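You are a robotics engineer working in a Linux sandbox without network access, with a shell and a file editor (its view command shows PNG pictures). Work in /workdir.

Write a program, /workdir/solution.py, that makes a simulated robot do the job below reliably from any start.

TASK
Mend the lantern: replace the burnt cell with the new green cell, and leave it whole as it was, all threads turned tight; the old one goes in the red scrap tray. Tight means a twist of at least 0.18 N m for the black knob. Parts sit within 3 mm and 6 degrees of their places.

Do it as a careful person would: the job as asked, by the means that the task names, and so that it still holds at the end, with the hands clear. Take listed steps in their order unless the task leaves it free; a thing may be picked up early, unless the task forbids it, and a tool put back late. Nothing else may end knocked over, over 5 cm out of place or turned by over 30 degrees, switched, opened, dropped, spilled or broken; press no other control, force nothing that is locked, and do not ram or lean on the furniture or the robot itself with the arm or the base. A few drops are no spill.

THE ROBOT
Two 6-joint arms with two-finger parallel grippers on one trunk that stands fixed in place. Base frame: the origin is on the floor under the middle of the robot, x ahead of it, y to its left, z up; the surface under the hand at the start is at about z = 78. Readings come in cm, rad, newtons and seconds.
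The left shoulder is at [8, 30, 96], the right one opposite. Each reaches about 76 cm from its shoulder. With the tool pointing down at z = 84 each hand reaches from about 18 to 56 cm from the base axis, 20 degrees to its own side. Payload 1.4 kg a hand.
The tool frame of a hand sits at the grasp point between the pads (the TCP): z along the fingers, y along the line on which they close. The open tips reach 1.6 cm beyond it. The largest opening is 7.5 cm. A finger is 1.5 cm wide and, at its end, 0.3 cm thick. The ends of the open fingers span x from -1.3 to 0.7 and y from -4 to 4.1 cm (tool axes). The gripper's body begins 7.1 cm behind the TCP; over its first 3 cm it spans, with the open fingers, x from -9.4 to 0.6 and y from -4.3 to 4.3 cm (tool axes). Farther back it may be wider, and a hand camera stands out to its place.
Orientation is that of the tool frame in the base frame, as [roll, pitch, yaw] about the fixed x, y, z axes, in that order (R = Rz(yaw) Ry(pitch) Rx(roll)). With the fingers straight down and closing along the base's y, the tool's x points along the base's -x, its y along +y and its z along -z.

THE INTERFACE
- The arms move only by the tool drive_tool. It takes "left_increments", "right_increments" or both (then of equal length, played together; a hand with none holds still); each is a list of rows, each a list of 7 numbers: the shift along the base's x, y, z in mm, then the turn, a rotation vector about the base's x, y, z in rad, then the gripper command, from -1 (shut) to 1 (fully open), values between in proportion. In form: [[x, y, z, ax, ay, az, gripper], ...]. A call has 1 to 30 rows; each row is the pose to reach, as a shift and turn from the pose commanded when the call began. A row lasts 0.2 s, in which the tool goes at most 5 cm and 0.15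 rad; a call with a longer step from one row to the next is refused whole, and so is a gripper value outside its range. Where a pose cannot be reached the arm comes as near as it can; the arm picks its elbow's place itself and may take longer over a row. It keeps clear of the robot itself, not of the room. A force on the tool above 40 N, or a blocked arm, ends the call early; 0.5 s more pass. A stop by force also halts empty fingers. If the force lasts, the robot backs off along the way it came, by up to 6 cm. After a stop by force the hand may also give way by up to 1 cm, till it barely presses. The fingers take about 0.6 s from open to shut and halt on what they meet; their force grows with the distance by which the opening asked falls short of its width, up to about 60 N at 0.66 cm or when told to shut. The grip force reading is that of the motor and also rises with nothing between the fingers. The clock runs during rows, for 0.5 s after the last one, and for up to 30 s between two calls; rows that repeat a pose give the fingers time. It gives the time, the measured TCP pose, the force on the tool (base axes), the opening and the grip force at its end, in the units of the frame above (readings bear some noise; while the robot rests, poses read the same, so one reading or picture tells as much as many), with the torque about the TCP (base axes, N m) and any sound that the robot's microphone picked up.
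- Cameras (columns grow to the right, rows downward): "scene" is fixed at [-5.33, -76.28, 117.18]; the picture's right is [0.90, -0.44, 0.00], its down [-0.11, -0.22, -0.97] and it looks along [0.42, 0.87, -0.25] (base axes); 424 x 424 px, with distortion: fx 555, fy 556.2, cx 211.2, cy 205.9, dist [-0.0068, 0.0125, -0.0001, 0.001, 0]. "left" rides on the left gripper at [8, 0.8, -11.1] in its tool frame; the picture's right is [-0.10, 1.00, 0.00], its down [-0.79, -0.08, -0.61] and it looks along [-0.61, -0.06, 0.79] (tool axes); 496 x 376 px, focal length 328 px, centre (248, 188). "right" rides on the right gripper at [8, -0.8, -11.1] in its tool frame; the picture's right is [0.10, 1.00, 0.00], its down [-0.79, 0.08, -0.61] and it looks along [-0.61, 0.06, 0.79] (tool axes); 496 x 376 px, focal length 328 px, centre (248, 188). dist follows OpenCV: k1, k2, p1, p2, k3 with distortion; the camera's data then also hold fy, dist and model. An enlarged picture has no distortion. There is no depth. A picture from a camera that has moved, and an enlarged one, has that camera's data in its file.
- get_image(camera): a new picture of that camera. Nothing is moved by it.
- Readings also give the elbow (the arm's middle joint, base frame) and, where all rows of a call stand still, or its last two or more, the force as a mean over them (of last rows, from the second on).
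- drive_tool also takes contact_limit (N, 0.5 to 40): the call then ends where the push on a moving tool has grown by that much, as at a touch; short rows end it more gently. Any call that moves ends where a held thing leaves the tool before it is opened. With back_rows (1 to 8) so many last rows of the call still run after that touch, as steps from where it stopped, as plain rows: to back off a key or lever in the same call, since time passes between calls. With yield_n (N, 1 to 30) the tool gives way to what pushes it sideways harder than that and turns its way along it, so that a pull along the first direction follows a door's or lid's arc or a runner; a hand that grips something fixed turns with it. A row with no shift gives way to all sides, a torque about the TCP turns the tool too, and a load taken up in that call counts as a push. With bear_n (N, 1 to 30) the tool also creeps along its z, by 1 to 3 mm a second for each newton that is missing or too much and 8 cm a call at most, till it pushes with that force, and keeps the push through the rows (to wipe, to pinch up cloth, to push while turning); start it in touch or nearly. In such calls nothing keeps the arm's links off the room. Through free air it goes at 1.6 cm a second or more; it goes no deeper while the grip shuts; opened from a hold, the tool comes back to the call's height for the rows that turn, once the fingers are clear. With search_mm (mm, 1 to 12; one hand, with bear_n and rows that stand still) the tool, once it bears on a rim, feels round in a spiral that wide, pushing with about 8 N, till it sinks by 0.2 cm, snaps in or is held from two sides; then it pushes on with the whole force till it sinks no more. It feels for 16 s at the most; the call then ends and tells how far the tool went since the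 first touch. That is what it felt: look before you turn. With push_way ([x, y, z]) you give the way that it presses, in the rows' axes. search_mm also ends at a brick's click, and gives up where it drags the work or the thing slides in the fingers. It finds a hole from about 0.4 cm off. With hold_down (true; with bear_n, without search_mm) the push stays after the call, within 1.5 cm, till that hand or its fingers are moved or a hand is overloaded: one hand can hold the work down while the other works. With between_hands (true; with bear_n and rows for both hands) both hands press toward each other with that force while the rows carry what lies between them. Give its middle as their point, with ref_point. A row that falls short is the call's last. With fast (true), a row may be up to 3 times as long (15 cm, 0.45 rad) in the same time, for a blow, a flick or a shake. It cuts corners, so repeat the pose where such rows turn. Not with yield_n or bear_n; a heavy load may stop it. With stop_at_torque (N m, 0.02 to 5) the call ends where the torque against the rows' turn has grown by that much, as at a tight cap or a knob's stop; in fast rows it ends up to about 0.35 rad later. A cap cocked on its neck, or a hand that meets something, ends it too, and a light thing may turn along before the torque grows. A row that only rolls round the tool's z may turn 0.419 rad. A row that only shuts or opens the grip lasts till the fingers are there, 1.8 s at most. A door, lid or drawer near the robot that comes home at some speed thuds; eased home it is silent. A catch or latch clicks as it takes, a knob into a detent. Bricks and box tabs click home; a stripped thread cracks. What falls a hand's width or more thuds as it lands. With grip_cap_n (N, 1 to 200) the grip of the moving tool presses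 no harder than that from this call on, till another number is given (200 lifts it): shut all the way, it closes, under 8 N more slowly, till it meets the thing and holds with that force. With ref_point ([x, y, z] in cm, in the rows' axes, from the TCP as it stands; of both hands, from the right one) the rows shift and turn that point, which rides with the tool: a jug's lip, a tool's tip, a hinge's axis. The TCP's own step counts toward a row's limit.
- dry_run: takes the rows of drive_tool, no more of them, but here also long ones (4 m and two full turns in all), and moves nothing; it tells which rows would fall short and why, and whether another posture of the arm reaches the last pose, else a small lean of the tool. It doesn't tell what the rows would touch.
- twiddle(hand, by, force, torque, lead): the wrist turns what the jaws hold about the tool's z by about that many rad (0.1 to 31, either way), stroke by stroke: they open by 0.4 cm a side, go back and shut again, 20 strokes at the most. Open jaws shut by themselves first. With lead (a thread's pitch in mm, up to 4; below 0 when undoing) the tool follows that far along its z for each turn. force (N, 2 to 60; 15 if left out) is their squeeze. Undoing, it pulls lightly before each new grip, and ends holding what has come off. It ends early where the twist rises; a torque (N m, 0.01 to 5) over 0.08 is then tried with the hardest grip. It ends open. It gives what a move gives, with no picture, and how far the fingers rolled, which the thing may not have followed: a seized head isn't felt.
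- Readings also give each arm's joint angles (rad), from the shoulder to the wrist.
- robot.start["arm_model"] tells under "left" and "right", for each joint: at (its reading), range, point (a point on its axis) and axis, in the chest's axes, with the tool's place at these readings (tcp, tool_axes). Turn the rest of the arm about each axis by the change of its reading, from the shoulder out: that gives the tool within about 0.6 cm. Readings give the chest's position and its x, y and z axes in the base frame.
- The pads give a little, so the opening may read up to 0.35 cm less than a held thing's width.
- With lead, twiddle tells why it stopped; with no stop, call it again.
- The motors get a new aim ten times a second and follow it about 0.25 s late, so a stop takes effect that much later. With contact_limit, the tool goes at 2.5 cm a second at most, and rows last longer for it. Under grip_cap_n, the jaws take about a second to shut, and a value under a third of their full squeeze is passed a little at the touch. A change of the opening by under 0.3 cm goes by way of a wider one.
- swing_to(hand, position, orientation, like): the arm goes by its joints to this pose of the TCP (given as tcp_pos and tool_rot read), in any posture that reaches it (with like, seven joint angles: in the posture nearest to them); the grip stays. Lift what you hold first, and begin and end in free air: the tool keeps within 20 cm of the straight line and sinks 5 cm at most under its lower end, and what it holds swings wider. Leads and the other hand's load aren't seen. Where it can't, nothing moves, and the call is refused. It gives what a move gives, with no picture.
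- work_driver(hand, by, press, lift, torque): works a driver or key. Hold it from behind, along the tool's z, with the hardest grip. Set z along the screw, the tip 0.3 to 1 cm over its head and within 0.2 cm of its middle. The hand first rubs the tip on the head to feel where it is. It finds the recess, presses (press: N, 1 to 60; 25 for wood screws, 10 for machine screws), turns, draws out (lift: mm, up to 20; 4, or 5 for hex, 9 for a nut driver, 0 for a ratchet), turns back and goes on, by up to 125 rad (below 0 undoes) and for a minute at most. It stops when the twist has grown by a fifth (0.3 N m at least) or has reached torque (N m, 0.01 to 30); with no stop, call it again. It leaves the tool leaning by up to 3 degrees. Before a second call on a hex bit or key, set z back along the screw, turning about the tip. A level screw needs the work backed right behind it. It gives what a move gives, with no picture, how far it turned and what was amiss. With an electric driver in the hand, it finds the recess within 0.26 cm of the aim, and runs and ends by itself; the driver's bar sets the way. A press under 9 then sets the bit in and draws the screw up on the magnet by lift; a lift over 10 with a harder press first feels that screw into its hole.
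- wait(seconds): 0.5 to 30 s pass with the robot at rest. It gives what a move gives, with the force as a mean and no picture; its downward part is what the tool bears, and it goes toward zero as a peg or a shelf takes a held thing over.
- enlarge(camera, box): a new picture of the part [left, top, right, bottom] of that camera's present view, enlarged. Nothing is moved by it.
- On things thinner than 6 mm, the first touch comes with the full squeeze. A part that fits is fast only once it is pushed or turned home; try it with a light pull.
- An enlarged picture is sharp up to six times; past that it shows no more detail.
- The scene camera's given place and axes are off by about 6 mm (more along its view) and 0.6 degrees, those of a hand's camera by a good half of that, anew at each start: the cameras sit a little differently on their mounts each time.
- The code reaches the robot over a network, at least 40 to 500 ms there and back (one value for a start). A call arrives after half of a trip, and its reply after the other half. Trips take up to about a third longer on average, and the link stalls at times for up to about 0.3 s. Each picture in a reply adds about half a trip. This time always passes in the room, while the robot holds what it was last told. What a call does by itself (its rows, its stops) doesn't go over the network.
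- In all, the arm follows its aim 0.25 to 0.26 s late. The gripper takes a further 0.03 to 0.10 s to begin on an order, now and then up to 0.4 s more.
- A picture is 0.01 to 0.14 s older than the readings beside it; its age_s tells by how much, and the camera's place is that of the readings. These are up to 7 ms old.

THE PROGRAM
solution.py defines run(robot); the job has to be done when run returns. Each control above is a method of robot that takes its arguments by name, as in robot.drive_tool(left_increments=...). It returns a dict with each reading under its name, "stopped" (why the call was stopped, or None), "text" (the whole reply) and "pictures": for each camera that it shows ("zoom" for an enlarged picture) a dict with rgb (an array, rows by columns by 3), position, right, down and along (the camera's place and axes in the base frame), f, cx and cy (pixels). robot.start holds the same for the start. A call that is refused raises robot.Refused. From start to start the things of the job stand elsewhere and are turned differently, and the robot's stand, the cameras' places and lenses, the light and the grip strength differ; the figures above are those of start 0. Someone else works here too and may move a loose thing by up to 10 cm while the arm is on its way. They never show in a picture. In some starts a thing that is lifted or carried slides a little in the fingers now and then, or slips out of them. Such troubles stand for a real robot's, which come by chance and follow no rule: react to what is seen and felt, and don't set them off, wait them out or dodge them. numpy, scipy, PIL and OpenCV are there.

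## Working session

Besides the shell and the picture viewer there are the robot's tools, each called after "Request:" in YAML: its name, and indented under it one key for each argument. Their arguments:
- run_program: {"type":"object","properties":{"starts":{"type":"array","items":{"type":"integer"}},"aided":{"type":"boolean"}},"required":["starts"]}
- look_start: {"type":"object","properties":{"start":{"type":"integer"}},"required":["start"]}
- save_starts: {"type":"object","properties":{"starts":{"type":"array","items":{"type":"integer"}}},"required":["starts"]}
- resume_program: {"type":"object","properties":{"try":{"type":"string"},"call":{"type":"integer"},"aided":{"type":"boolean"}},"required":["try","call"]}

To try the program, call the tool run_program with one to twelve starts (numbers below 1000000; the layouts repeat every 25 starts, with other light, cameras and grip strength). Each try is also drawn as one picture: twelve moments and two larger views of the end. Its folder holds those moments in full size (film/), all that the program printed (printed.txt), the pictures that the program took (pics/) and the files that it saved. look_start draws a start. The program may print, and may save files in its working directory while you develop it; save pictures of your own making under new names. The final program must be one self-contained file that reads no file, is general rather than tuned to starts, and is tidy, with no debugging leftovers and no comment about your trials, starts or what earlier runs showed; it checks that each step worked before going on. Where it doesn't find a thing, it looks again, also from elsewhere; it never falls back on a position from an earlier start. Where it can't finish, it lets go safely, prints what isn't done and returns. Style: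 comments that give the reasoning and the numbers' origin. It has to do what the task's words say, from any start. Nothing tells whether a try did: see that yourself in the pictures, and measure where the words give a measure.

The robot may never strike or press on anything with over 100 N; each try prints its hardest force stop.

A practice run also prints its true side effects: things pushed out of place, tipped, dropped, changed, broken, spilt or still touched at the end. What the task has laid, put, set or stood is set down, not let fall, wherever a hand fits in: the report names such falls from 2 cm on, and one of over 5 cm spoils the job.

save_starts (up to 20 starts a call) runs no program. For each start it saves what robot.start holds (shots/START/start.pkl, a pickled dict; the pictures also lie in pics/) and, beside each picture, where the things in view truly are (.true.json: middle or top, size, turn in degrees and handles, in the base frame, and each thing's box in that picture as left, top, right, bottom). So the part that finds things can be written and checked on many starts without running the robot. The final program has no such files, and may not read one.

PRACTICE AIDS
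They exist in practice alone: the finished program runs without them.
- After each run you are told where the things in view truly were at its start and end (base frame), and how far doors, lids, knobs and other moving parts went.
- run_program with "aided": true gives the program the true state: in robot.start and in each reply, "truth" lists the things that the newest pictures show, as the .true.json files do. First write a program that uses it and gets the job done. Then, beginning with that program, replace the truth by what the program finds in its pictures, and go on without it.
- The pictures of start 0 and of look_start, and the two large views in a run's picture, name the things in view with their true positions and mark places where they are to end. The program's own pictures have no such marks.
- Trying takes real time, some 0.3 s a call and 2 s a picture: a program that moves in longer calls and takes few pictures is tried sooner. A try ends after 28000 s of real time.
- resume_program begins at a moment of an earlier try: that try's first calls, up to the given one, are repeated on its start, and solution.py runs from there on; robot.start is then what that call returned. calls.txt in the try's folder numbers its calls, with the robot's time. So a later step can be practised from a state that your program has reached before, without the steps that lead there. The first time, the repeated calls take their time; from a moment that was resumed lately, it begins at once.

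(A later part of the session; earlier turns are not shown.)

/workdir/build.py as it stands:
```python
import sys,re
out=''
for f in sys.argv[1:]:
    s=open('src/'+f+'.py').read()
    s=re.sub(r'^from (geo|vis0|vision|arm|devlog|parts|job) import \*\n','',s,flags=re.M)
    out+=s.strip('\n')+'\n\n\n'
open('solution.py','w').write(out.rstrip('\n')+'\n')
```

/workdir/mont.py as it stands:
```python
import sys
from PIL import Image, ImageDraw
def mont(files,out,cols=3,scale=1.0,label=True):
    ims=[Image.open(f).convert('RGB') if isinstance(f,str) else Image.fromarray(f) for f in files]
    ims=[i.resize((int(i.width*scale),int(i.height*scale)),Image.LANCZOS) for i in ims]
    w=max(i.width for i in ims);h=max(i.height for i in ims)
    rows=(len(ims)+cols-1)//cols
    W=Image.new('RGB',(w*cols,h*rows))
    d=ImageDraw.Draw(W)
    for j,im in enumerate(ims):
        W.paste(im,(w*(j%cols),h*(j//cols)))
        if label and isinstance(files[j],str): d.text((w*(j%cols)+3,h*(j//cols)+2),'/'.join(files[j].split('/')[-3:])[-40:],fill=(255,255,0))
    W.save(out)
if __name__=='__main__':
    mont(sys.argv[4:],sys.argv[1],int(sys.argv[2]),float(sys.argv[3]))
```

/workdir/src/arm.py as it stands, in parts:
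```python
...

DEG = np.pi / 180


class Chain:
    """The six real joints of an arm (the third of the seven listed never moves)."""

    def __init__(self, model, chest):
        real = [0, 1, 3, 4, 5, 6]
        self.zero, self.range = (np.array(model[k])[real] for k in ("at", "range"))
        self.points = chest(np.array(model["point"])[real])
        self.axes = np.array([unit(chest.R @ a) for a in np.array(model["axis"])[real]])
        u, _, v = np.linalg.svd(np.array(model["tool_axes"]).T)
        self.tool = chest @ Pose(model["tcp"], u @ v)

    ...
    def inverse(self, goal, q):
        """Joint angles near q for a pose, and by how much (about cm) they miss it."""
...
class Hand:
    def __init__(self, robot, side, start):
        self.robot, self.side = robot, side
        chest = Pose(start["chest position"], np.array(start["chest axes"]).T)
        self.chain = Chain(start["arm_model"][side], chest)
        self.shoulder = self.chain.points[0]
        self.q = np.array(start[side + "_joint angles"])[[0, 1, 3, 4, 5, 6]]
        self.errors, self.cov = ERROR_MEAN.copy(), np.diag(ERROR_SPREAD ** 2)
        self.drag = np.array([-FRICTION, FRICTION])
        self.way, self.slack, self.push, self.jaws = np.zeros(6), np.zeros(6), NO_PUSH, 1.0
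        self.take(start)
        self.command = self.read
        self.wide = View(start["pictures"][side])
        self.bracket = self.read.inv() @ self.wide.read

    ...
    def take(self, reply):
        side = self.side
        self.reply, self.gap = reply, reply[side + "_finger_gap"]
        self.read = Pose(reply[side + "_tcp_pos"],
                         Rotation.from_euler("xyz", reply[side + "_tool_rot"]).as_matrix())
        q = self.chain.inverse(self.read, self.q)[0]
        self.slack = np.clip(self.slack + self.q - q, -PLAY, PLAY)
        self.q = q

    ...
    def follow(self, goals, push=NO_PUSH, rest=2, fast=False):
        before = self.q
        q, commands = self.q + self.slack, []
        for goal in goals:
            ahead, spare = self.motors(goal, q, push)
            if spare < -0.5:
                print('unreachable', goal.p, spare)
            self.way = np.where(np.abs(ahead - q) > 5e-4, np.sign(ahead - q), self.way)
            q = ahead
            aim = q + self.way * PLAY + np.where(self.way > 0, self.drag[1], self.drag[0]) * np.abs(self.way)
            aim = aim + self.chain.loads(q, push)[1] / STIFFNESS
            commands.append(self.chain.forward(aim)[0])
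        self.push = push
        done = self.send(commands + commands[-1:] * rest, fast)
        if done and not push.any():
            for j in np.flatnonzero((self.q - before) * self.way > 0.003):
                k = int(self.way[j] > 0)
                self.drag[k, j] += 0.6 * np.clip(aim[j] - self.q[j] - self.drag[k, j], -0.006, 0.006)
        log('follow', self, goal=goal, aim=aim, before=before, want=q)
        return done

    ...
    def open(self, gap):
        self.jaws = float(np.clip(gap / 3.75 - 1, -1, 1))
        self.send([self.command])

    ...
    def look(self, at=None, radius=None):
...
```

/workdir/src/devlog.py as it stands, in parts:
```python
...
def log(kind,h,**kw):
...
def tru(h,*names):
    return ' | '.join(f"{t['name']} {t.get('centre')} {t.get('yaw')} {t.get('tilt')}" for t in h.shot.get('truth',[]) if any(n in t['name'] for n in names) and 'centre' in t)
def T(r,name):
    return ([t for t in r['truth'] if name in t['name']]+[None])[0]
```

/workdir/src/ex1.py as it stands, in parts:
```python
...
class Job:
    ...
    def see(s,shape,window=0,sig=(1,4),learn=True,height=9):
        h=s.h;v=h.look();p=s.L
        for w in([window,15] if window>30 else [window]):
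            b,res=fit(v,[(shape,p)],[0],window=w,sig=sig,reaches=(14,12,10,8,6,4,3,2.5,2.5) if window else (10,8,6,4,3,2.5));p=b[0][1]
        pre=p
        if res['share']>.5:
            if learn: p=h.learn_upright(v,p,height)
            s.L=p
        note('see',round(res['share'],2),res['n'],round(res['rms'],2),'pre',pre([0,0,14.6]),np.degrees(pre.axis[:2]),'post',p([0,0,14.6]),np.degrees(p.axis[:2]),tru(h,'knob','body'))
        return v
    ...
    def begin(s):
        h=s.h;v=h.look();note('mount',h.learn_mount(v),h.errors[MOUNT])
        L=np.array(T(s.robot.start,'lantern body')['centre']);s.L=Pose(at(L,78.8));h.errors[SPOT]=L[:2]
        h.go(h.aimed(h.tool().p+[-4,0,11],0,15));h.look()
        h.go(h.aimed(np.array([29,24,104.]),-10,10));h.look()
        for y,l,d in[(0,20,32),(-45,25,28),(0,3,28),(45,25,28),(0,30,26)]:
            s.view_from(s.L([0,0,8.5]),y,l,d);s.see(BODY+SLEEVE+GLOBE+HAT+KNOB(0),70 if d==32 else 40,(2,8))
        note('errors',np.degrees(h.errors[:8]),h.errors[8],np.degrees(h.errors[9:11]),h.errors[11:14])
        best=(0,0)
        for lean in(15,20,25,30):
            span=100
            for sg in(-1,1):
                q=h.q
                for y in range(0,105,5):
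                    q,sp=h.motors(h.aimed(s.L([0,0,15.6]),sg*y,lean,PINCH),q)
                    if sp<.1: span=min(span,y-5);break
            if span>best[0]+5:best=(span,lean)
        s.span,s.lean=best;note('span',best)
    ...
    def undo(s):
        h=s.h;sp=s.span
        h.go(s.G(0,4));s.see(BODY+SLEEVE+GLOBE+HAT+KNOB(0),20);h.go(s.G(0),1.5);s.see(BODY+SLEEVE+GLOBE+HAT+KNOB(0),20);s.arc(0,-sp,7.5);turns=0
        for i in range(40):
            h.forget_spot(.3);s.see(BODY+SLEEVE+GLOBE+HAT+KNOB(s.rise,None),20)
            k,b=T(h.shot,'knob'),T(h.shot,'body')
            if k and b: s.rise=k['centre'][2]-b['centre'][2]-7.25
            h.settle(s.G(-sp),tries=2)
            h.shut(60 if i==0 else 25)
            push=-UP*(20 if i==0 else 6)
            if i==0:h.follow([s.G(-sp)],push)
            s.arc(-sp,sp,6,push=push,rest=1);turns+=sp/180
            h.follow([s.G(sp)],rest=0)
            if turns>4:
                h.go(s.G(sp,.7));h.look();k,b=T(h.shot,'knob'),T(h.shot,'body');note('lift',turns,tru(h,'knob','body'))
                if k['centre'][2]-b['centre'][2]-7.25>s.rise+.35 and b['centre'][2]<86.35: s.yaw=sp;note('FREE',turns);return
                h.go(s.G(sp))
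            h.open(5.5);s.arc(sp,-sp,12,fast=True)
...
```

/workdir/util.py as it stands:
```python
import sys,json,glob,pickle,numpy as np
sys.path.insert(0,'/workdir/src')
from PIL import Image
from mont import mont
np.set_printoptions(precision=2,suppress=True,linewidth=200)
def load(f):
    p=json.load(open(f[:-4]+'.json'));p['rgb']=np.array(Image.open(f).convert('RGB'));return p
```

```bash
cd /workdir; python3 - <<'E'
s=open('src/arm.py').read()
s=s.replace("q = self.chain.inverse(self.read, self.q)[0]","q = self.chain.inverse(self.read, np.array(reply[side + \"_joint angles\"])[REAL_JOINTS])[0]")
s=s.replace("np.array(start[side + \"_joint angles\"])[[0, 1, 3, 4, 5, 6]]","np.array(start[side + \"_joint angles\"])[REAL_JOINTS]")
s=s.replace("        real = [0, 1, 3, 4, 5, 6]\n","        real = REAL_JOINTS\n").replace("DEG = np.pi / 180\n","DEG = np.pi / 180\nREAL_JOINTS = [0, 1, 3, 4, 5, 6]\n\n\nclass Trouble(Exception):\n    pass\n")
s=s.replace("                print('unreachable', goal.p, spare)","                raise Trouble(f'the {self.side} arm cannot reach {goal.p.round(1)}')")
s=s.replace("            if spare < -0.5:","            if spare < -3:")
open('src/arm.py','w').write(s)
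s=open('src/ex1.py').read()
s=s.replace("if k['centre'][2]-b['centre'][2]-7.25>s.rise+.35 and b['centre'][2]<86.35:","if k['centre'][2]-b['centre'][2]-2>s.rise+.35:").replace("h.look();k,b=T(h.shot,'knob'),T(h.shot,'body')","h.look();k,b=T(h.shot,'knob'),T(h.shot,'hat')")
s=s.replace("k,b=T(h.shot,'knob'),T(h.shot,'body')\n            if k and b: s.rise=k['centre'][2]-b['centre'][2]-7.25","k,b=T(h.shot,'knob'),T(h.shot,'hat')\n            if k and b: s.rise=k['centre'][2]-b['centre'][2]-2")
s=s.replace("tru(h,'knob','body')","tru(h,'knob','body','hat')")
s=s.replace("        if res['share']>.5:","        if res['share']<.4: raise Trouble('lost')\n        if res['share']>.5:")
open('src/ex1.py','w').write(s)
E
for s in 0 1 5; do grep -E "^see|^errors|^span|^mount" runs/012_start$s/notes.txt | head -11 | sed "s/\[''\]//; s/black knob/K/; s/lantern body/B/" | cut -c1-150; done; sed -n 22,40p runs/012_start5/notes.txt | sed "s/\[''\]//; s/black knob/K/; s/lantern body/B/" | cut -c1-200;  python3 build.py geo vis0 arm devlog ex1
```

```text
mount True [ 0.43  0.1   0.11 -0.    0.    0.  ]
see 0.77 495 0.35 pre [43.1  13.8  95.98] [-6.43  1.25] post [40.57 14.45 93.4 ] [-0.02 -0.  ] K [43.5, 15.0, 93.4] -90.0 0 | B [43.5, 15.0, 86.2] -90
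see 0.88 529 0.4 pre [40.58 14.74 92.97] [0.38 0.55] post [39.97 14.63 93.35] [0.05 0.23] K [43.5, 15.0, 93.4] -90.0 0 | B [43.5, 15.0, 86.2] -90.0 0
see 0.9 461 0.35 pre [40.2  14.38 93.38] [ 0.19 -0.11] post [40.06 14.47 93.41] [ 0.15 -0.11] K [43.5, 15.0, 93.4] -90.0 0 | B [43.5, 15.0, 86.2] -90.
see 0.93 526 0.35 pre [39.85 14.42 93.33] [-0.07  0.02] post [39.76 14.54 93.37] [-0.04 -0.06] K [43.5, 15.0, 93.4] -90.0 0 | B [43.5, 15.0, 86.2] -90
see 0.72 496 0.41 pre [39.87 14.51 93.27] [ 0.33 -0.46] post [39.92 14.52 93.36] [ 0.19 -0.29] K [43.5, 15.0, 93.4] -90.0 0 | B [43.5, 15.0, 86.2] -90
errors [ 0.   -1.77  0.98  7.14 -1.13  0.71  0.03  0.86] -0.2163103370214301 [0.68 1.24] [0.46 0.15 0.11]
span (100, 15)
see 0.93 276 0.31 pre [40.02 14.58 93.6 ] [ 0.04 -0.17] post [40.   14.56 93.5 ] [ 0.13 -0.19] K [43.5, 15.0, 93.4] -90.0 0 | B [43.5, 15.0, 86.2] -90
see 0.88 328 0.31 pre [39.92 14.44 93.47] [0.17 0.11] post [39.93 14.44 93.44] [0.16 0.1 ] K [43.5, 15.0, 93.4] -90.0 0 | B [43.5, 15.0, 86.2] -90.0 0
see 0.98 263 0.28 pre [39.98 14.32 93.42] [0.64 0.44] post [39.98 14.31 93.43] [0.29 0.18] K [43.5, 15.0, 93.4] -90.0 0 | B [43.5, 15.0, 86.2] -90.0 0
mount True [-0.25  0.22  0.23 -0.   -0.    0.  ]
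see 0.82 528 0.31 pre [42.62 23.71 92.46] [ 1.2 -1.3] post [43.14 23.35 93.4 ] [-0.   -0.01] K [43.5, 25.0, 93.4] -90.0 0
see 0.78 533 0.31 pre [43.26 24.35 93.75] [-1.63  1.56] post [43.5  25.47 93.4 ] [0.14 0.23] K [43.5, 25.0, 93.4] -90.0 0
see 0.92 464 0.3 pre [43.73 25.27 93.74] [-0.24 -0.35] post [43.71 24.99 93.48] [ 0.15 -0.24] K [43.5, 25.0, 93.4] -90.0 0
see 0.94 528 0.32 pre [43.47 24.83 93.35] [-0.26 -0.57] post [43.32 24.92 93.37] [-0.1  -0.25] K [43.5, 25.0, 93.4] -90.0 0
see 0.72 506 0.4 pre [43.25 25.   93.31] [-0.28  0.13] post [43.32 24.99 93.34] [-0.25  0.09] K [43.5, 25.0, 93.4] -90.0 0 | B [43.5, 25.0, 86.2] -90.
errors [ 0.   -2.16  0.48 -0.63  1.    5.61  0.08  0.72] 0.6042782303056309 [0.2  1.58] [-0.26  0.32  0.24]
span (100, 15)
see 0.87 265 0.27 pre [43.56 24.99 93.5 ] [ 0.46 -0.06] post [43.59 24.97 93.46] [ 0.37 -0.05] K [43.5, 25.0, 93.4] -90.0 0
see 0.93 310 0.27 pre [43.52 24.9  93.48] [ 0.51 -0.04] post [43.58 24.9  93.46] [ 0.4  -0.02] K [43.5, 25.0, 93.4] -90.0 0 | B [43.5, 25.0, 86.2] -90
see 0.99 244 0.28 pre [43.73 25.05 93.35] [1.32 0.5 ] post [43.77 25.06 93.39] [0.6 0.2] K [43.5, 25.0, 93.4] -90.0 0 | B [43.5, 25.0, 86.2] -90.0 0
mount True [-0.03 -0.22  0.28  0.   -0.   -0.  ]
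see 0.79 526 0.33 pre [48.47  4.51 93.92] [-2.09  1.44] post [47.46  5.14 93.4 ] [-0.01  0.01] K [48.5, 5.0, 93.4] -90.0 0 | B [48.5, 5.0, 86.2] -90.0
see 0.89 534 0.38 pre [47.47  5.36 93.05] [0.85 0.56] post [47.12  5.41 93.39] [0.21 0.2 ] K [48.5, 5.0, 93.4] -90.0 0 | B [48.5, 5.0, 86.2] -90.0 0
see 0.93 459 0.32 pre [47.28  5.1  93.75] [-0.41 -0.13] post [47.13  4.87 93.46] [-0.02 -0.2 ] K [48.5, 5.0, 93.4] -90.0 0 | B [48.5, 5.0, 86.2] -90.0
see 0.87 526 0.37 pre [46.96  4.73 93.55] [-0.8  -0.34] post [46.72  4.8  93.41] [-0.32 -0.19] K [48.5, 5.0, 93.4] -90.0 0 | B [48.5, 5.0, 86.2] -90.0
see 0.83 509 0.39 pre [46.67  4.89 93.32] [-0.31  0.16] post [46.72  4.86 93.34] [-0.24  0.12] K [48.5, 5.0, 93.4] -90.0 0 | B [48.5, 5.0, 86.2] -90.0
errors [ 0.   -2.31 -0.68  4.45 -0.97 -0.4   0.07  1.08] -0.1936566619768454 [1.47 1.31] [-0.06 -0.12  0.29]
span (75, 20)
see 0.9 247 0.34 pre [46.78  4.86 93.49] [ 0.3 -0.2] post [46.87  4.81 93.46] [ 0.21 -0.14] K [48.5, 5.0, 93.4] -90.0 0
see 0.84 326 0.33 pre [46.94  4.77 93.56] [ 0.1  -0.02] post [46.96  4.75 93.5 ] [ 0.1  -0.02] K [48.5, 5.0, 93.4] -90.0 0 | B [48.5, 5.0, 86.2] -90.0
see 0.96 248 0.28 pre [47.11  4.66 93.42] [0.91 0.47] post [47.13  4.66 93.42] [0.54 0.25] K [48.5, 5.0, 93.4] -90.0 0 | B [48.5, 5.0, 86.2] -90.0 0
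see 0.96 248 0.28 pre [47.11  4.66 93.42] [0.91 0.47] post [47.13  4.66 93.42] [0.54 0.25] K [48.5, 5.0, 93.4] -90.0 0 | B [48.5, 5.0, 86.2] -90.0 0
   mv t 32.9 at [47.16  5.3  93.84] err [-0.13  0.1   0.29] [-0.1 -0.2 -0.1] e [  6.  34. -32.  13. -15.  -8.] F [-5.56, 3.02, -1.63] [0.07, -0.04, 0.06] gap 7.51  
   mv t 34.2 at [47.27  5.11 93.8 ] err [-0.02 -0.08  0.25] [-0.2 -0.3  0.1] e [  4.  26. -23.  16. -15.   6.] F [-7.09, 4.09, -2.32] [0.01, -0.07, -0.03] gap 7.51  
   mv t 37.2 at [47.32  4.92 93.83] err [ 0.03 -0.27  0.29] [-0.7 -0.3  0. ] e [ -8. 147.  85.  61.  50.  -8.] F [-4.08, 0.84, 22.14] [-0.06, 0.08, 0.08] gap 2.67  
   mv t 43.8 at [47.    4.15 94.  ] err [ 0.28 -0.12  0.45] [-0.2 -0.8 -0.8] e [  5. 141.  63.  56. -24.  19.] F [-3.1, 2.8, 20.2] [0.13, 0.26, -0.12] gap 2.67  
   mv t 45.1 at [46.66  4.49 93.84] err [-0.06  0.22  0.29] [ 0.5 -0.4 -0.4] e [  5. -12.   1. -13.  -1.  16.] F [-5.7, 5.2, -4.8] [0.02, -0.06, -0.04] gap 2.67  
   mv t 50.4 at [47.24  5.17 93.71] err [-0.05 -0.02  0.17] [-0.1 -0.1  0.2] e [ -6.  29. -26.  13. -16. -13.] F [-8.61, 3.51, -2.97] [0.06, -0.08, 0.04] gap 5.48  
see 0.96 215 0.3 pre [47.11  4.68 93.45] [0.4  0.28] post [47.12  4.67 93.44] [0.28 0.19] K [48.5, 5.0, 93.5] 59.0 0 | B [48.5, 5.0, 86.2] -89.0 0
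   mv t 59.6 at [46.81  4.21 93.78] err [ 0.09 -0.08  0.11] [-0.2 -0.3 -0.5] e [ 5. 64. -4. 33. -2. 19.] F [-2.0, 2.9, 6.9] [0.08, 0.25, -0.05] gap 2.7  
   mv t 60.7 at [46.7   4.3  93.73] err [-0.02  0.01  0.07] [ 0.  -0.  -0.2] e [  7. -21. -27.  13.   7.  15.] F [-2.5, 2.5, -4.7] [-0.01, -0.07, -0.01] gap 2.7  
   mv t 66.0 at [47.34  5.16 93.76] err [ 0.05 -0.05  0.1 ] [-0.2 -0.3 -0.1] e [ -6.  34. -34.  24. -14. -10.] F [-8.04, 3.92, -2.87] [0.01, -0.05, 0.04] gap 5.51  
see 0.95 224 0.31 pre [46.93  4.76 93.4 ] [0.36 0.01] post [46.94  4.76 93.4 ] [0.28 0.01] K [48.4, 5.1, 93.5] -151.0 0 | B [48.4, 5.1, 86.2] -89.0 0
   mv t 67.6 at [47.03  5.31 93.18] err [-0.07  0.02 -0.44] [0.1 0.4 0.1] e [  6. -22.  -4.  -4.   9.  11.] F [7.67, -3.16, 1.98] [-0.01, 0.02, -0.08] gap 5.51  
   mv t 69.0 at [47.12  5.22 93.97] err [ 0.02 -0.07  0.35] [-0.3 -0.5 -0.1] e [  5. -14. -25.  15.   8. -10.] F [-1.76, 1.12, -2.3] [-0.08, -0.01, 0.04] gap 5.51  
   mv t 78.0 at [46.63  4.38 94.03] err [0.09 0.   0.41] [ 0.1 -0.6 -0.4] e [ 5. 66.  3. 29. -8. 18.] F [-4.9, 5.4, 4.1] [0.07, 0.22, -0.12] gap 2.73  
   mv t 79.0 at [46.61  4.36 93.87] err [ 0.08 -0.01  0.25] [ 0.1 -0.2 -0.1] e [ -7.  21.  32. -27. -21.  13.] F [1.8, -2.2, 6.2] [0.3, 0.24, 0.0] gap 2.73  
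   mv t 84.2 at [47.11  5.34 93.7 ] err [0.01 0.05 0.07] [-0.4  0.   0.2] e [ -3.  32. -35.  20.  -9. -10.] F [-8.22, 3.41, -2.82] [0.05, -0.06, 0.05] gap 5.54  
see 0.96 222 0.35 pre [46.98  4.74 93.35] [0.12 0.03] post [46.97  4.75 93.35] [0.1  0.02] K [48.4, 5.1, 93.6] -1.0 0 | B [48.4, 5.1, 86.2] -88.0 0
   mv t 93.2 at [46.6   4.3  93.95] err [ 0.04 -0.07  0.27] [-0.2 -0.1 -0.5] e [ 6. 58.  4. 28.  1. 21.] F [-5.7, 5.8, 4.2] [0.03, 0.15, -0.12] gap 2.7  
```

```bash
cd /workdir; grep -E "^see|^lift|stopped" runs/012_start5/notes.txt | tail -n +11 | sed "s/\[''\]//; s/black knob/K/; s/lantern body/B/" | cut -c1-330 | head -20; grep -n -A12 -m1 "^lift" runs/012_start5/notes.txt | cut -c1-220
```

```text
see 0.96 222 0.35 pre [46.98  4.74 93.35] [0.12 0.03] post [46.97  4.75 93.35] [0.1  0.02] K [48.4, 5.1, 93.6] -1.0 0 | B [48.4, 5.1, 86.2] -88.0 0
see 0.94 225 0.32 pre [46.99  4.74 93.45] [0.32 0.05] post [47.    4.74 93.44] [0.27 0.05] K [48.4, 5.1, 93.6] 149.0 0 | B [48.4, 5.1, 86.2] -88.0 0
see 0.95 218 0.31 pre [47.08  4.73 93.46] [ 0.51 -0.16] post [47.09  4.73 93.45] [ 0.44 -0.14] K [48.4, 5.1, 93.6] -61.0 0 | B [48.4, 5.1, 86.2] -87.0 0
see 0.97 232 0.41 pre [46.89  4.49 93.39] [0.31 0.24] post [46.89  4.49 93.39] [0.28 0.21] K [48.4, 4.7, 93.7] 89.0 0 | B [48.4, 4.7, 86.2] -80.0 0
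see 0.97 222 0.32 pre [47.08  4.41 93.34] [0.63 0.23] post [47.08  4.42 93.35] [0.56 0.2 ] K [48.4, 4.7, 93.7] -122.0 0 | B [48.4, 4.7, 86.2] -80.0 0
see 0.92 227 0.3 pre [46.99  4.34 93.47] [ 0.95 -0.08] post [47.01  4.34 93.47] [ 0.86 -0.07] K [48.4, 4.6, 93.8] 28.0 0 | B [48.4, 4.6, 86.2] -78.0 0
see 0.95 236 0.3 pre [47.89  3.37 93.51] [0.37 0.18] post [47.89  3.37 93.5 ] [0.34 0.16] K [49.4, 3.6, 93.8] 178.0 0 | B [49.4, 3.6, 86.2] -69.0 0
   mv t 196.5 at [50.57  3.43 85.55] err [ 3.09  0.44 -8.47] [   3.4   -1.8 -134.5] e [  99. 1164. -875.  419.  634. 2423.] F [2.8, -0.1, 0.0] [-0.03, 0.09, 0.01] gap 0.0 stopped in row 11 (left hand): the force on the tool passed its limit at 47 N (the readings are from after the stop); the commanded pose is now the measured on
lift 4.166666666666666 K [48.7, 3.6, 93.8] -171.0 0 | B [48.7, 3.6, 86.2] -58.0 0
see 0.82 222 0.46 pre [47.32  3.23 93.52] [-0.12 -0.99] post [47.31  3.23 93.52] [-0.1  -0.88] K [48.8, 3.7, 93.8] -170.0 0 | B [48.8, 3.7, 86.2] -57.0 0
lift 4.583333333333333 K [48.8, 4.4, 94.2] -51.0 11 | B [48.2, 5.7, 86.7] 50.0 11
see 0.16 189 0.63 pre [48.78  3.22 93.33] [-7.59  2.74] post [48.78  3.22 93.33] [-7.59  2.74] K [48.1, 7.2, 93.8] -60.0 0
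lift 5.0 K [47.8, 7.2, 93.8] -65.0 0 | B [47.8, 7.2, 86.2] 38.0 0
see 0.12 191 0.52 pre [48.92  4.23 94.02] [-6.19  2.29] post [48.92  4.23 94.02] [-6.19  2.29] K [48.0, 7.9, 94.0] -64.0 3 | B [47.9, 7.5, 86.4] 39.0 3
lift 5.416666666666667 K [47.3, 7.1, 93.8] -72.0 0
77:lift 4.166666666666666 black knob [48.7, 3.6, 93.8] -171.0 0 | lantern body [48.7, 3.6, 86.2] -58.0 0
78-   mv t 203.8 at [50.99  0.96 93.63] err [ 3.51 -2.04 -0.38] [ -1.8  -7.8 -10.4] e [ -19.  100. -216.   93.  -35.  207.] F [-0.1, -0.1, 1.1] [0.0, -0.09, 0.0] gap 0.0  ["left hand out of reach, approached as far as th
79-   mv t 209.3 at [46.66  4.23 92.42] err [-1.4   0.33 -1.6 ] [ -3.5 -10.5 -11.4] e [ -21.  281. -625.  391.  -24.  186.] F [4.2, -2.71, 1.19] [0.05, -0.06, 0.03] gap 5.54  ['stops so far: 1, the hardest at 47 N']
80-see 0.82 222 0.46 pre [47.32  3.23 93.52] [-0.12 -0.99] post [47.31  3.23 93.52] [-0.1  -0.88] black knob [48.8, 3.7, 93.8] -170.0 0 | lantern body [48.8, 3.7, 86.2] -57.0 0
81-   mv t 211.8 at [48.13  3.41 92.34] err [ 0.65 -0.36 -1.7 ] [ -5.1 -13.1 -10.5] e [ -15.  435. -891.  455.  -24.  202.] F [-7.37, 3.85, -1.84] [0.13, 0.11, -0.06] gap 5.56  ['stops so far: 1, the hardest at 47 N']
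82-   mv t 214.4 at [48.1   3.41 92.47] err [ 0.61 -0.35 -1.57] [ -5.1 -13.  -10.3] e [ -17.  440. -889.  449.  -24.  202.] F [-7.47, 3.97, -1.49] [0.09, 0.1, -0.08] gap 5.56  ['stops so far: 1, the hardest at 47 N']
83-   mv t 227.5 at [51.18  1.97 94.75] err [ 4.28 -0.89  0.71] [  4.8 -11.  -11.9] e [ -17.   81.  -56.  169. -133.  249.] F [-7.2, 7.8, 7.3] [-0.02, -0.56, -0.03] gap 3.32  ['stops so far: 1, the hardest at 47 N']
84-   mv t 228.9 at [50.31  2.02 94.03] err [ 3.41 -0.84 -0.01] [  3.5  -8.1 -11.4] e [ -23.   53. -114.  121. -116.  238.] F [-0.6, 2.6, 4.5] [0.17, -0.35, -0.02] gap 3.13  ['stops so far: 1, the hardest at 47 N']
85-   mv t 232.2 at [46.15  3.24 94.5 ] err [-0.75  0.38 -0.24] [  2.3   0.1 -10. ] e [-26.  -1. -60.  56. -34. 197.] F [2.48, -1.43, 1.3] [-0.16, -0.31, 0.02] gap 2.86  ['stops so far: 1, the hardest at 47 N']
86-lift 4.583333333333333 black knob [48.8, 4.4, 94.2] -51.0 11 | lantern body [48.2, 5.7, 86.7] 50.0 11
87-   mv t 234.7 at [49.21  2.47 94.48] err [ 2.31 -0.39  0.44] [  2.2  -5.6 -10.8] e [ -19.   91. -163.   58.  -87.  237.] F [-7.64, 7.9, 1.36] [0.16, -0.16, -0.02] gap 2.94  ['stops so far: 1, the hardest at 47 N']
88-   mv t 240.0 at [48.74  2.29 92.99] err [ 1.26 -1.47 -1.05] [ -7.3 -15.  -10.9] e [ -28.  442. -887.  495.  -11.  181.] F [-7.5, 2.58, -1.57] [0.03, 0.06, 0.11] gap 5.54  ['stops so far: 1, the hardest at 47 N']
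89-see 0.16 189 0.63 pre [48.78  3.22 93.33] [-7.59  2.74] post [48.78  3.22 93.33] [-7.59  2.74] black knob [48.1, 7.2, 93.8] -60.0 0
```

```bash
cd /workdir; sed -n 50,77p runs/012_start5/notes.txt | sed "s/\[''\]//; s/black knob/K/; s/lantern body/B/" | cut -c1-185; sed -n 75p runs/012_start5/notes.txt | cut -c180-1200
```

```text
   mv t 119.0 at [47.52  5.04 94.13] err [ 0.26 -0.23  0.36] [-0.5 -1.   0.2] e [  4.  28. -23.  35.   7.   6.] F [-7.26, 4.09, -2.98] [-0.09, -0.08, -0.03] gap 5.48  
   mv t 120.3 at [47.46  5.32 93.53] err [ 0.21  0.05 -0.25] [-0.1 -0.2 -0.1] e [ -2.  24.   3.  32. -12.  -2.] F [-1.0, 0.08, 0.8] [0.04, -0.11, 0.07] gap 5.48  
   mv t 129.0 at [46.56  3.9  93.13] err [-0.12 -0.45 -0.64] [-0.7  1.1 -0.4] e [ 3. 42.  6. 37. 19. 10.] F [-6.8, 5.4, 1.5] [-0.23, -0.19, -0.07] gap 2.7  
   mv t 129.9 at [46.52  3.97 93.1 ] err [-0.17 -0.38 -0.68] [-0.5  1.1  0.1] e [ -7. -34.  15. -18.  26.   2.] F [7.4, -5.6, 3.3] [-0.07, 0.1, -0.07] gap 2.7  
   mv t 135.1 at [47.38  5.29 93.73] err [ 0.12  0.02 -0.04] [ 0.1 -0.3  0.4] e [ -5.  31. -35.  37. -16. -12.] F [-7.62, 3.67, -2.92] [-0.01, -0.1, 0.04] gap 5.51  
see 0.97 232 0.41 pre [46.89  4.49 93.39] [0.31 0.24] post [46.89  4.49 93.39] [0.28 0.21] K [48.4, 4.7, 93.7] 89.0 0 | B [48.4, 4.7, 86.2] -80.0 0
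   mv t 136.7 at [47.27  4.82 93.89] err [ 0.21 -0.2   0.07] [-0.3 -0.7 -0. ] e [  2.  27. -26.  38. -16. -10.] F [-7.11, 3.75, -2.99] [0.0, -0.15, 0.06] gap 5.51  
   mv t 138.1 at [47.29  4.81 93.89] err [ 0.24 -0.22  0.07] [-0.3 -0.8 -0.1] e [ -8.  27. -27.  39. -18.  -9.] F [-7.72, 3.24, -2.66] [-0.04, -0.11, 0.05] gap 5.51  
   mv t 146.9 at [46.66  4.03 93.89] err [ 0.18 -0.08  0.07] [-0.   0.1 -0.8] e [ 4. 44. 28. 24.  4. 18.] F [-7.1, 5.6, 3.5] [-0.01, 0.0, -0.08] gap 2.7  
   mv t 147.8 at [46.58  4.14 93.86] err [0.1  0.03 0.05] [ 0.1 -0.1 -0.5] e [  5. -22.  11. -16.  10.  15.] F [5.9, -4.0, 3.7] [0.06, 0.23, -0.01] gap 2.7  
   mv t 153.0 at [47.23  4.99 93.87] err [ 0.18 -0.04  0.06] [-0.4 -0.5  0.1] e [ -5.  34. -38.  37. -13. -10.] F [-8.51, 3.68, -2.85] [-0.02, -0.14, 0.05] gap 5.51  
see 0.97 222 0.32 pre [47.08  4.41 93.34] [0.63 0.23] post [47.08  4.42 93.35] [0.56 0.2 ] K [48.4, 4.7, 93.7] -122.0 0 | B [48.4, 4.7, 86.2] -80.0 0
   mv t 162.1 at [46.7   3.85 93.97] err [ 0.03 -0.19  0.2 ] [-0.2 -0.1 -1.7] e [ 1. 60.  1. 44.  5. 35.] F [-12.2, 9.0, 2.9] [-0.31, -0.34, -0.07] gap 2.7  
   mv t 163.0 at [46.68  3.89 93.97] err [ 0.01 -0.15  0.2 ] [-0.1 -0.  -1. ] e [-10. -27.  28.  20.  13.  25.] F [4.3, -4.7, 3.5] [-0.18, -0.17, -0.07] gap 2.7  
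   mv t 168.2 at [48.14  4.6  94.02] err [ 0.9  -0.35  0.25] [-1.3 -1.9  0.4] e [ -4.  26. -24.  62. -10. -14.] F [-7.36, 3.28, -2.78] [-0.02, -0.21, 0.04] gap 5.51  
see 0.92 227 0.3 pre [46.99  4.34 93.47] [ 0.95 -0.08] post [47.01  4.34 93.47] [ 0.86 -0.07] K [48.4, 4.6, 93.8] 28.0 0 | B [48.4, 4.6, 86.2] -78.0 0
   mv t 170.1 at [48.49  4.37 94.19] err [ 1.31 -0.5   0.2 ] [-1.6 -2.9  0.1] e [  7.  25. -20.  79.  11. -10.] F [-7.35, 3.82, -2.93] [-0.24, -0.33, 0.03] gap 5.51  
   mv t 171.3 at [48.25  4.35 93.65] err [ 1.08 -0.53 -0.34] [-1.2 -2.1 -0.1] e [  7.  18.   7.  73. -11.  15.] F [-1.74, 1.02, -0.79] [-0.09, -0.35, -0.03] gap 5.51  
   mv t 180.0 at [46.57  3.75 93.23] err [-0.04 -0.21 -0.76] [-0.2  0.9 -1.1] e [  5.  51. -20.  59.  14.  30.] F [-9.5, 7.4, -0.4] [-0.27, -0.26, -0.06] gap 2.7  
   mv t 181.1 at [47.44  3.2  94.88] err [ 0.83 -0.76  0.89] [-2.1 -2.3  0.1] e [  6. -27.  22.  42.  19.  10.] F [3.3, -2.3, -2.0] [-0.22, -0.15, -0.06] gap 2.7  
   mv t 186.3 at [48.59  4.18 94.08] err [ 1.41 -0.7   0.09] [-1.6 -3.1  0. ] e [ -5.  13.  -3.  83. -13. -11.] F [-8.16, 3.25, -3.69] [-0.15, -0.38, 0.04] gap 5.51  
see 0.95 236 0.3 pre [47.89  3.37 93.51] [0.37 0.18] post [47.89  3.37 93.5 ] [0.34 0.16] K [49.4, 3.6, 93.8] 178.0 0 | B [49.4, 3.6, 86.2] -69.0 0
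   mv t 188.2 at [52.03  1.31 95.63] err [ 3.97 -2.6   1.61] [ -6.8 -11.4   0.1] e [  1.  40. -53. 159. -10.   3.] F [-7.41, 3.91, -2.04] [-0.23, -0.52, 0.01] gap 5.51  
   mv t 190.6 at [52.03  1.58 94.73] err [ 3.97 -2.32  0.71] [ -6.  -10.6  -0.1] e [  -6.   52. -169.  116.   13.  -12.] F [3.98, -3.42, 0.21] [-0.11, -0.16, 0.05] gap 5.51  
   mv t 196.5 at [50.57  3.43 85.55] err [ 3.09  0.44 -8.47] [   3.4   -1.8 -134.5] e [  99. 1164. -875.  419.  634. 2423.] F [2.8, -0.1, 0.0] [-0.03, 0.09, 0.01] gap 0.0 stopped in row
   mv t 200.6 at [52.74 -0.63 93.64] err [ 5.26 -3.63 -0.38] [ -6.2 -11.4  -8.6] e [   2.  198. -338.  216.   22.  165.] F [-3.8, 3.1, -0.8] [-0.05, -0.01, -0.05] gap 0.0  ["left hand o
   mv t 201.6 at [51.67  0.16 92.7 ] err [ 4.19 -2.84 -2.02] [-3.9 -8.4 -8.9] e [ -16.  120. -327.  177.  -13.  177.] F [1.2, -0.4, -0.8] [-0.1, -0.01, 0.02] gap 0.0  ["left hand out of
lift 4.166666666666666 K [48.7, 3.6, 93.8] -171.0 0 | B [48.7, 3.6, 86.2] -58.0 0
hand out of reach, approached as far as the arm can: row 17 (row 17: the arm can't take that pose from this posture; short by 0.6 cm and 0.122 rad)", 'stops so far: 1, the hardest at 47 N']
```

```bash
cd /workdir; cat >> util.py <<'E'
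def logs(d):
    out=[]
    with open(d+'/log.pkl','rb') as f:
        while True:
            try: out.append(pickle.load(f))
            except EOFError: return out
E
cat > t10.py <<'E'
from util import *
np.set_printoptions(precision=3)
s=pickle.load(open('shots/5/start.pkl','rb'));print(s['arm_model']['left'])
for d in logs('runs/012_start5'):
    if d['kind']=='follow' and (d['r']['t']<55 or 140<d['r']['t']<190):
        qr=np.array(d['r']['left_joint angles'])[[0,1,3,4,5,6]]
        print(d['r']['t'],qr,((d['q']-qr)*1e3).round(0),'aim',((d['aim']-d['q'])*1e3).round(0),(d['drag']*1e3).round(0)[:,1:4].tolist())
E
python3 t10.py
```

```text
{'at': [-0.00611, 0.46286, 0.0, 1.63502, 1.03725, 1.56975, -0.0103], 'range': [[-2.58309, 3.01942], [-1.53589, 2.05949], [0.0, 0.0], [0.03491, 3.05433], [-1.53589, 1.53589], [0.03491, 3.10669], [-2.05949, 2.05949]], 'point': [[6.0, 30.0, -4.09], [8.0, 30.01, 0.0], [8.0, 30.01, 0.0], [19.79, 30.08, 23.62], [43.98, 30.23, 16.49], [47.98, 30.25, 9.11], [44.05, 30.23, 5.56]], 'axis': [[0.0, 0.0, -1.0], [-0.006, 1.0, 0.0], [0.0, 0.0, 0.0], [-0.006, 1.0, 0.0], [-0.006, 1.0, 0.0], [1.0, 0.006, 0.0066], [-0.0067, 0.0009, 1.0]], 'slides': [False, False, False, False, False, False, False], 'tcp': [39.74, 30.23, -7.57], 'tool_axes': [[-1.0, 0.0043, -0.0067], [0.0043, 1.0, -0.0009], [0.0067, -0.0009, -1.0]]}
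2.6 [-0.019 -0.016  1.787  1.079  1.562  0.005] [-1. -1.  3. -1. -1. -1.] aim [ -3. -20.  13.  11. -13.   9.] [[-19.0, -18.0, -14.0], [18.0, 15.0, 12.0]]
5.4 [ 0.271 -0.134  1.682  1.377  1.538 -0.169] [-0. -2.  2. -1.  1.  1.] aim [  6. -13. -20.  16. -12. -10.] [[-16.0, -19.0, -14.0], [18.0, 15.0, 15.0]]
7.8 [ 0.503  0.063  1.782  0.911  1.573 -0.03 ] [-2. -1.  1. -0. -1.  0.] aim [  6.  17.  13. -19.   8.   8.] [[-16.0, -19.0, -17.0], [17.0, 14.0, 15.0]]
11.2 [ 0.23   0.394  1.489  0.96   1.18  -1.051] [-0. -0.  0.  1.  0. -0.] aim [ -7.  20. -17.  10. -18. -13.] [[-16.0, -18.0, -17.0], [19.0, 14.0, 12.0]]
14.5 [ 0.522  0.583  1.042  1.393  1.571 -0.024] [-1.  1.  0. -1.  0. -1.] aim [  4.  22. -18.  11.   9.  15.] [[-16.0, -18.0, -17.0], [21.0, 14.0, 11.0]]
17.9 [0.838 0.337 1.588 0.915 1.96  1.031] [-1. -0.  1. -1. -0.  0.] aim [  4. -21.   5.  -5.  14.  14.] [[-19.0, -18.0, -14.0], [21.0, 10.0, 11.0]]
21.3 [ 0.518  0.073  2.021  0.436  1.562 -0.016] [-1.  1.  0. -0. -1. -1.] aim [ -7. -25.  18. -16. -17. -14.] [[-23.0, -18.0, -15.0], [21.0, 14.0, 11.0]]
24.5 [0.548 0.663 0.944 1.098 1.581 0.01 ] [ 1. -2.  3. -2.  1.  2.] aim [  6.  24. -23.  14.   9.   9.] [[-23.0, -21.0, -15.0], [23.0, 14.0, 13.0]]
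26.9 [ 0.55   0.653  1.124  0.934  1.567 -0.002] [-0.  0. -0. -0.  1.  0.] aim [  8. -33.  21. -21.  -9.  -6.] [[-26.0, -21.0, -19.0], [23.0, 17.0, 13.0]]
31.2 [ 0.499  0.871  0.71   1.401  1.234 -1.335] [ 0. -1.  2.  1.  1. -2.] aim [ -5.  17.  -6.   2. -16.  -9.] [[-26.0, -18.0, -19.0], [19.0, 17.0, 10.0]]
32.9 [ 0.508  0.873  0.705  1.405  1.23  -1.337] [-0.  0.  0.  2.  0. -2.] aim [  6.  34. -32.  13. -15.  -8.] [[-26.0, -21.0, -19.0], [19.0, 17.0, 11.0]]
34.2 [ 0.51   0.883  0.688  1.408  1.229 -1.328] [-1. -2.  5. -3.  0. -1.] aim [  4.  26. -23.  16. -15.   6.] [[-26.0, -22.0, -19.0], [23.0, 17.0, 11.0]]
37.2 [ 0.503  0.895  0.696  1.412  1.227 -1.333] [-1. -1.  3. -2. -0. -0.] aim [ -8. 147.  85.  61.  50.  -8.] [[-26.0, -22.0, -19.0], [23.0, 17.0, 11.0]]
43.8 [0.595 0.895 0.686 1.412 1.92  1.328] [-0.  1. -1.  1. -0. -0.] aim [  5. 141.  63.  56. -24.  19.] [[-26.0, -22.0, -19.0], [23.0, 17.0, 11.0]]
45.1 [0.595 0.871 0.705 1.4   1.932 1.337] [ 0. -4.  9. -5.  1. -0.] aim [  5. -12.   1. -13.  -1.  16.] [[-23.0, -22.0, -15.0], [23.0, 14.0, 11.0]]
50.4 [ 0.501  0.881  0.693  1.407  1.23  -1.332] [ 0.  1.  1.  1. -0. -1.] aim [ -6.  29. -26.  13. -16. -13.] [[-23.0, -25.0, -15.0], [26.0, 14.0, 13.0]]
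146.9 [0.599 0.909 0.642 1.442 1.918 1.33 ] [-1. -1.  5. -2. -0. -0.] aim [ 4. 44. 28. 24.  4. 18.] [[-20.0, -25.0, -17.0], [25.0, 6.0, 21.0]]
147.8 [0.599 0.892 0.665 1.426 1.923 1.335] [-1. -4.  8. -6. -0.  0.] aim [  5. -22.  11. -16.  10.  15.] [[-21.0, -25.0, -16.0], [25.0, 9.0, 21.0]]
153.0 [ 0.504  0.881  0.684  1.412  1.229 -1.333] [ 0.  2. -1.  2. -1. -2.] aim [ -5.  34. -38.  37. -13. -10.] [[-21.0, -29.0, -16.0], [25.0, 9.0, 25.0]]
162.1 [0.6   0.913 0.635 1.44  1.916 1.316] [ 1. -2.  2. -1. -1.  0.] aim [ 1. 60.  1. 44.  5. 35.] [[-21.0, -29.0, -16.0], [25.0, 9.0, 25.0]]
163.0 [0.595 0.911 0.627 1.445 1.918 1.328] [-1. -0.  0. -0.  1.  0.] aim [-10. -27.  28.  20.  13.  25.] [[-21.0, -29.0, -16.0], [25.0, 9.0, 22.0]]
168.2 [ 0.501  0.911  0.63   1.407  1.225 -1.333] [ 0. -2.  2. -2.  1.  2.] aim [ -4.  26. -24.  62. -10. -14.] [[-21.0, -26.0, -16.0], [26.0, 9.0, 22.0]]
170.1 [ 0.511  0.92   0.607  1.405  1.236 -1.335] [ 0. -3.  5. -2. -1. -2.] aim [  7.  25. -20.  79.  11. -10.] [[-21.0, -23.0, -16.0], [26.0, 9.0, 22.0]]
171.3 [ 0.515  0.925  0.62   1.408  1.23  -1.332] [-1. -1.  1.  1. -1. -1.] aim [  7.  18.   7.  73. -11.  15.] [[-21.0, -23.0, -16.0], [22.0, 8.0, 25.0]]
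180.0 [0.6   0.925 0.641 1.442 1.906 1.326] [ 1. -2.  3. -3.  2.  2.] aim [  5.  51. -20.  59.  14.  30.] [[-21.0, -23.0, -16.0], [22.0, 8.0, 25.0]]
181.1 [0.6   0.92  0.571 1.443 1.915 1.349] [ 1. -4.  9. -5. -1.  1.] aim [  6. -27.  22.  42.  19.  10.] [[-24.0, -19.0, -16.0], [22.0, 8.0, 25.0]]
186.3 [ 0.506  0.925  0.604  1.401  1.232 -1.335] [ 0.  1. -2.  2. -1.  0.] aim [ -5.  13.  -3.  83. -13. -11.] [[-24.0, -19.0, -16.0], [18.0, 8.0, 25.0]]
188.2 [ 0.527  1.004  0.414  1.33   1.229 -1.321] [ 1. -4. 11. -6. -1.  1.] aim [  1.  40. -53. 159. -10.   3.] [[-24.0, -23.0, -16.0], [22.0, 8.0, 25.0]]
```

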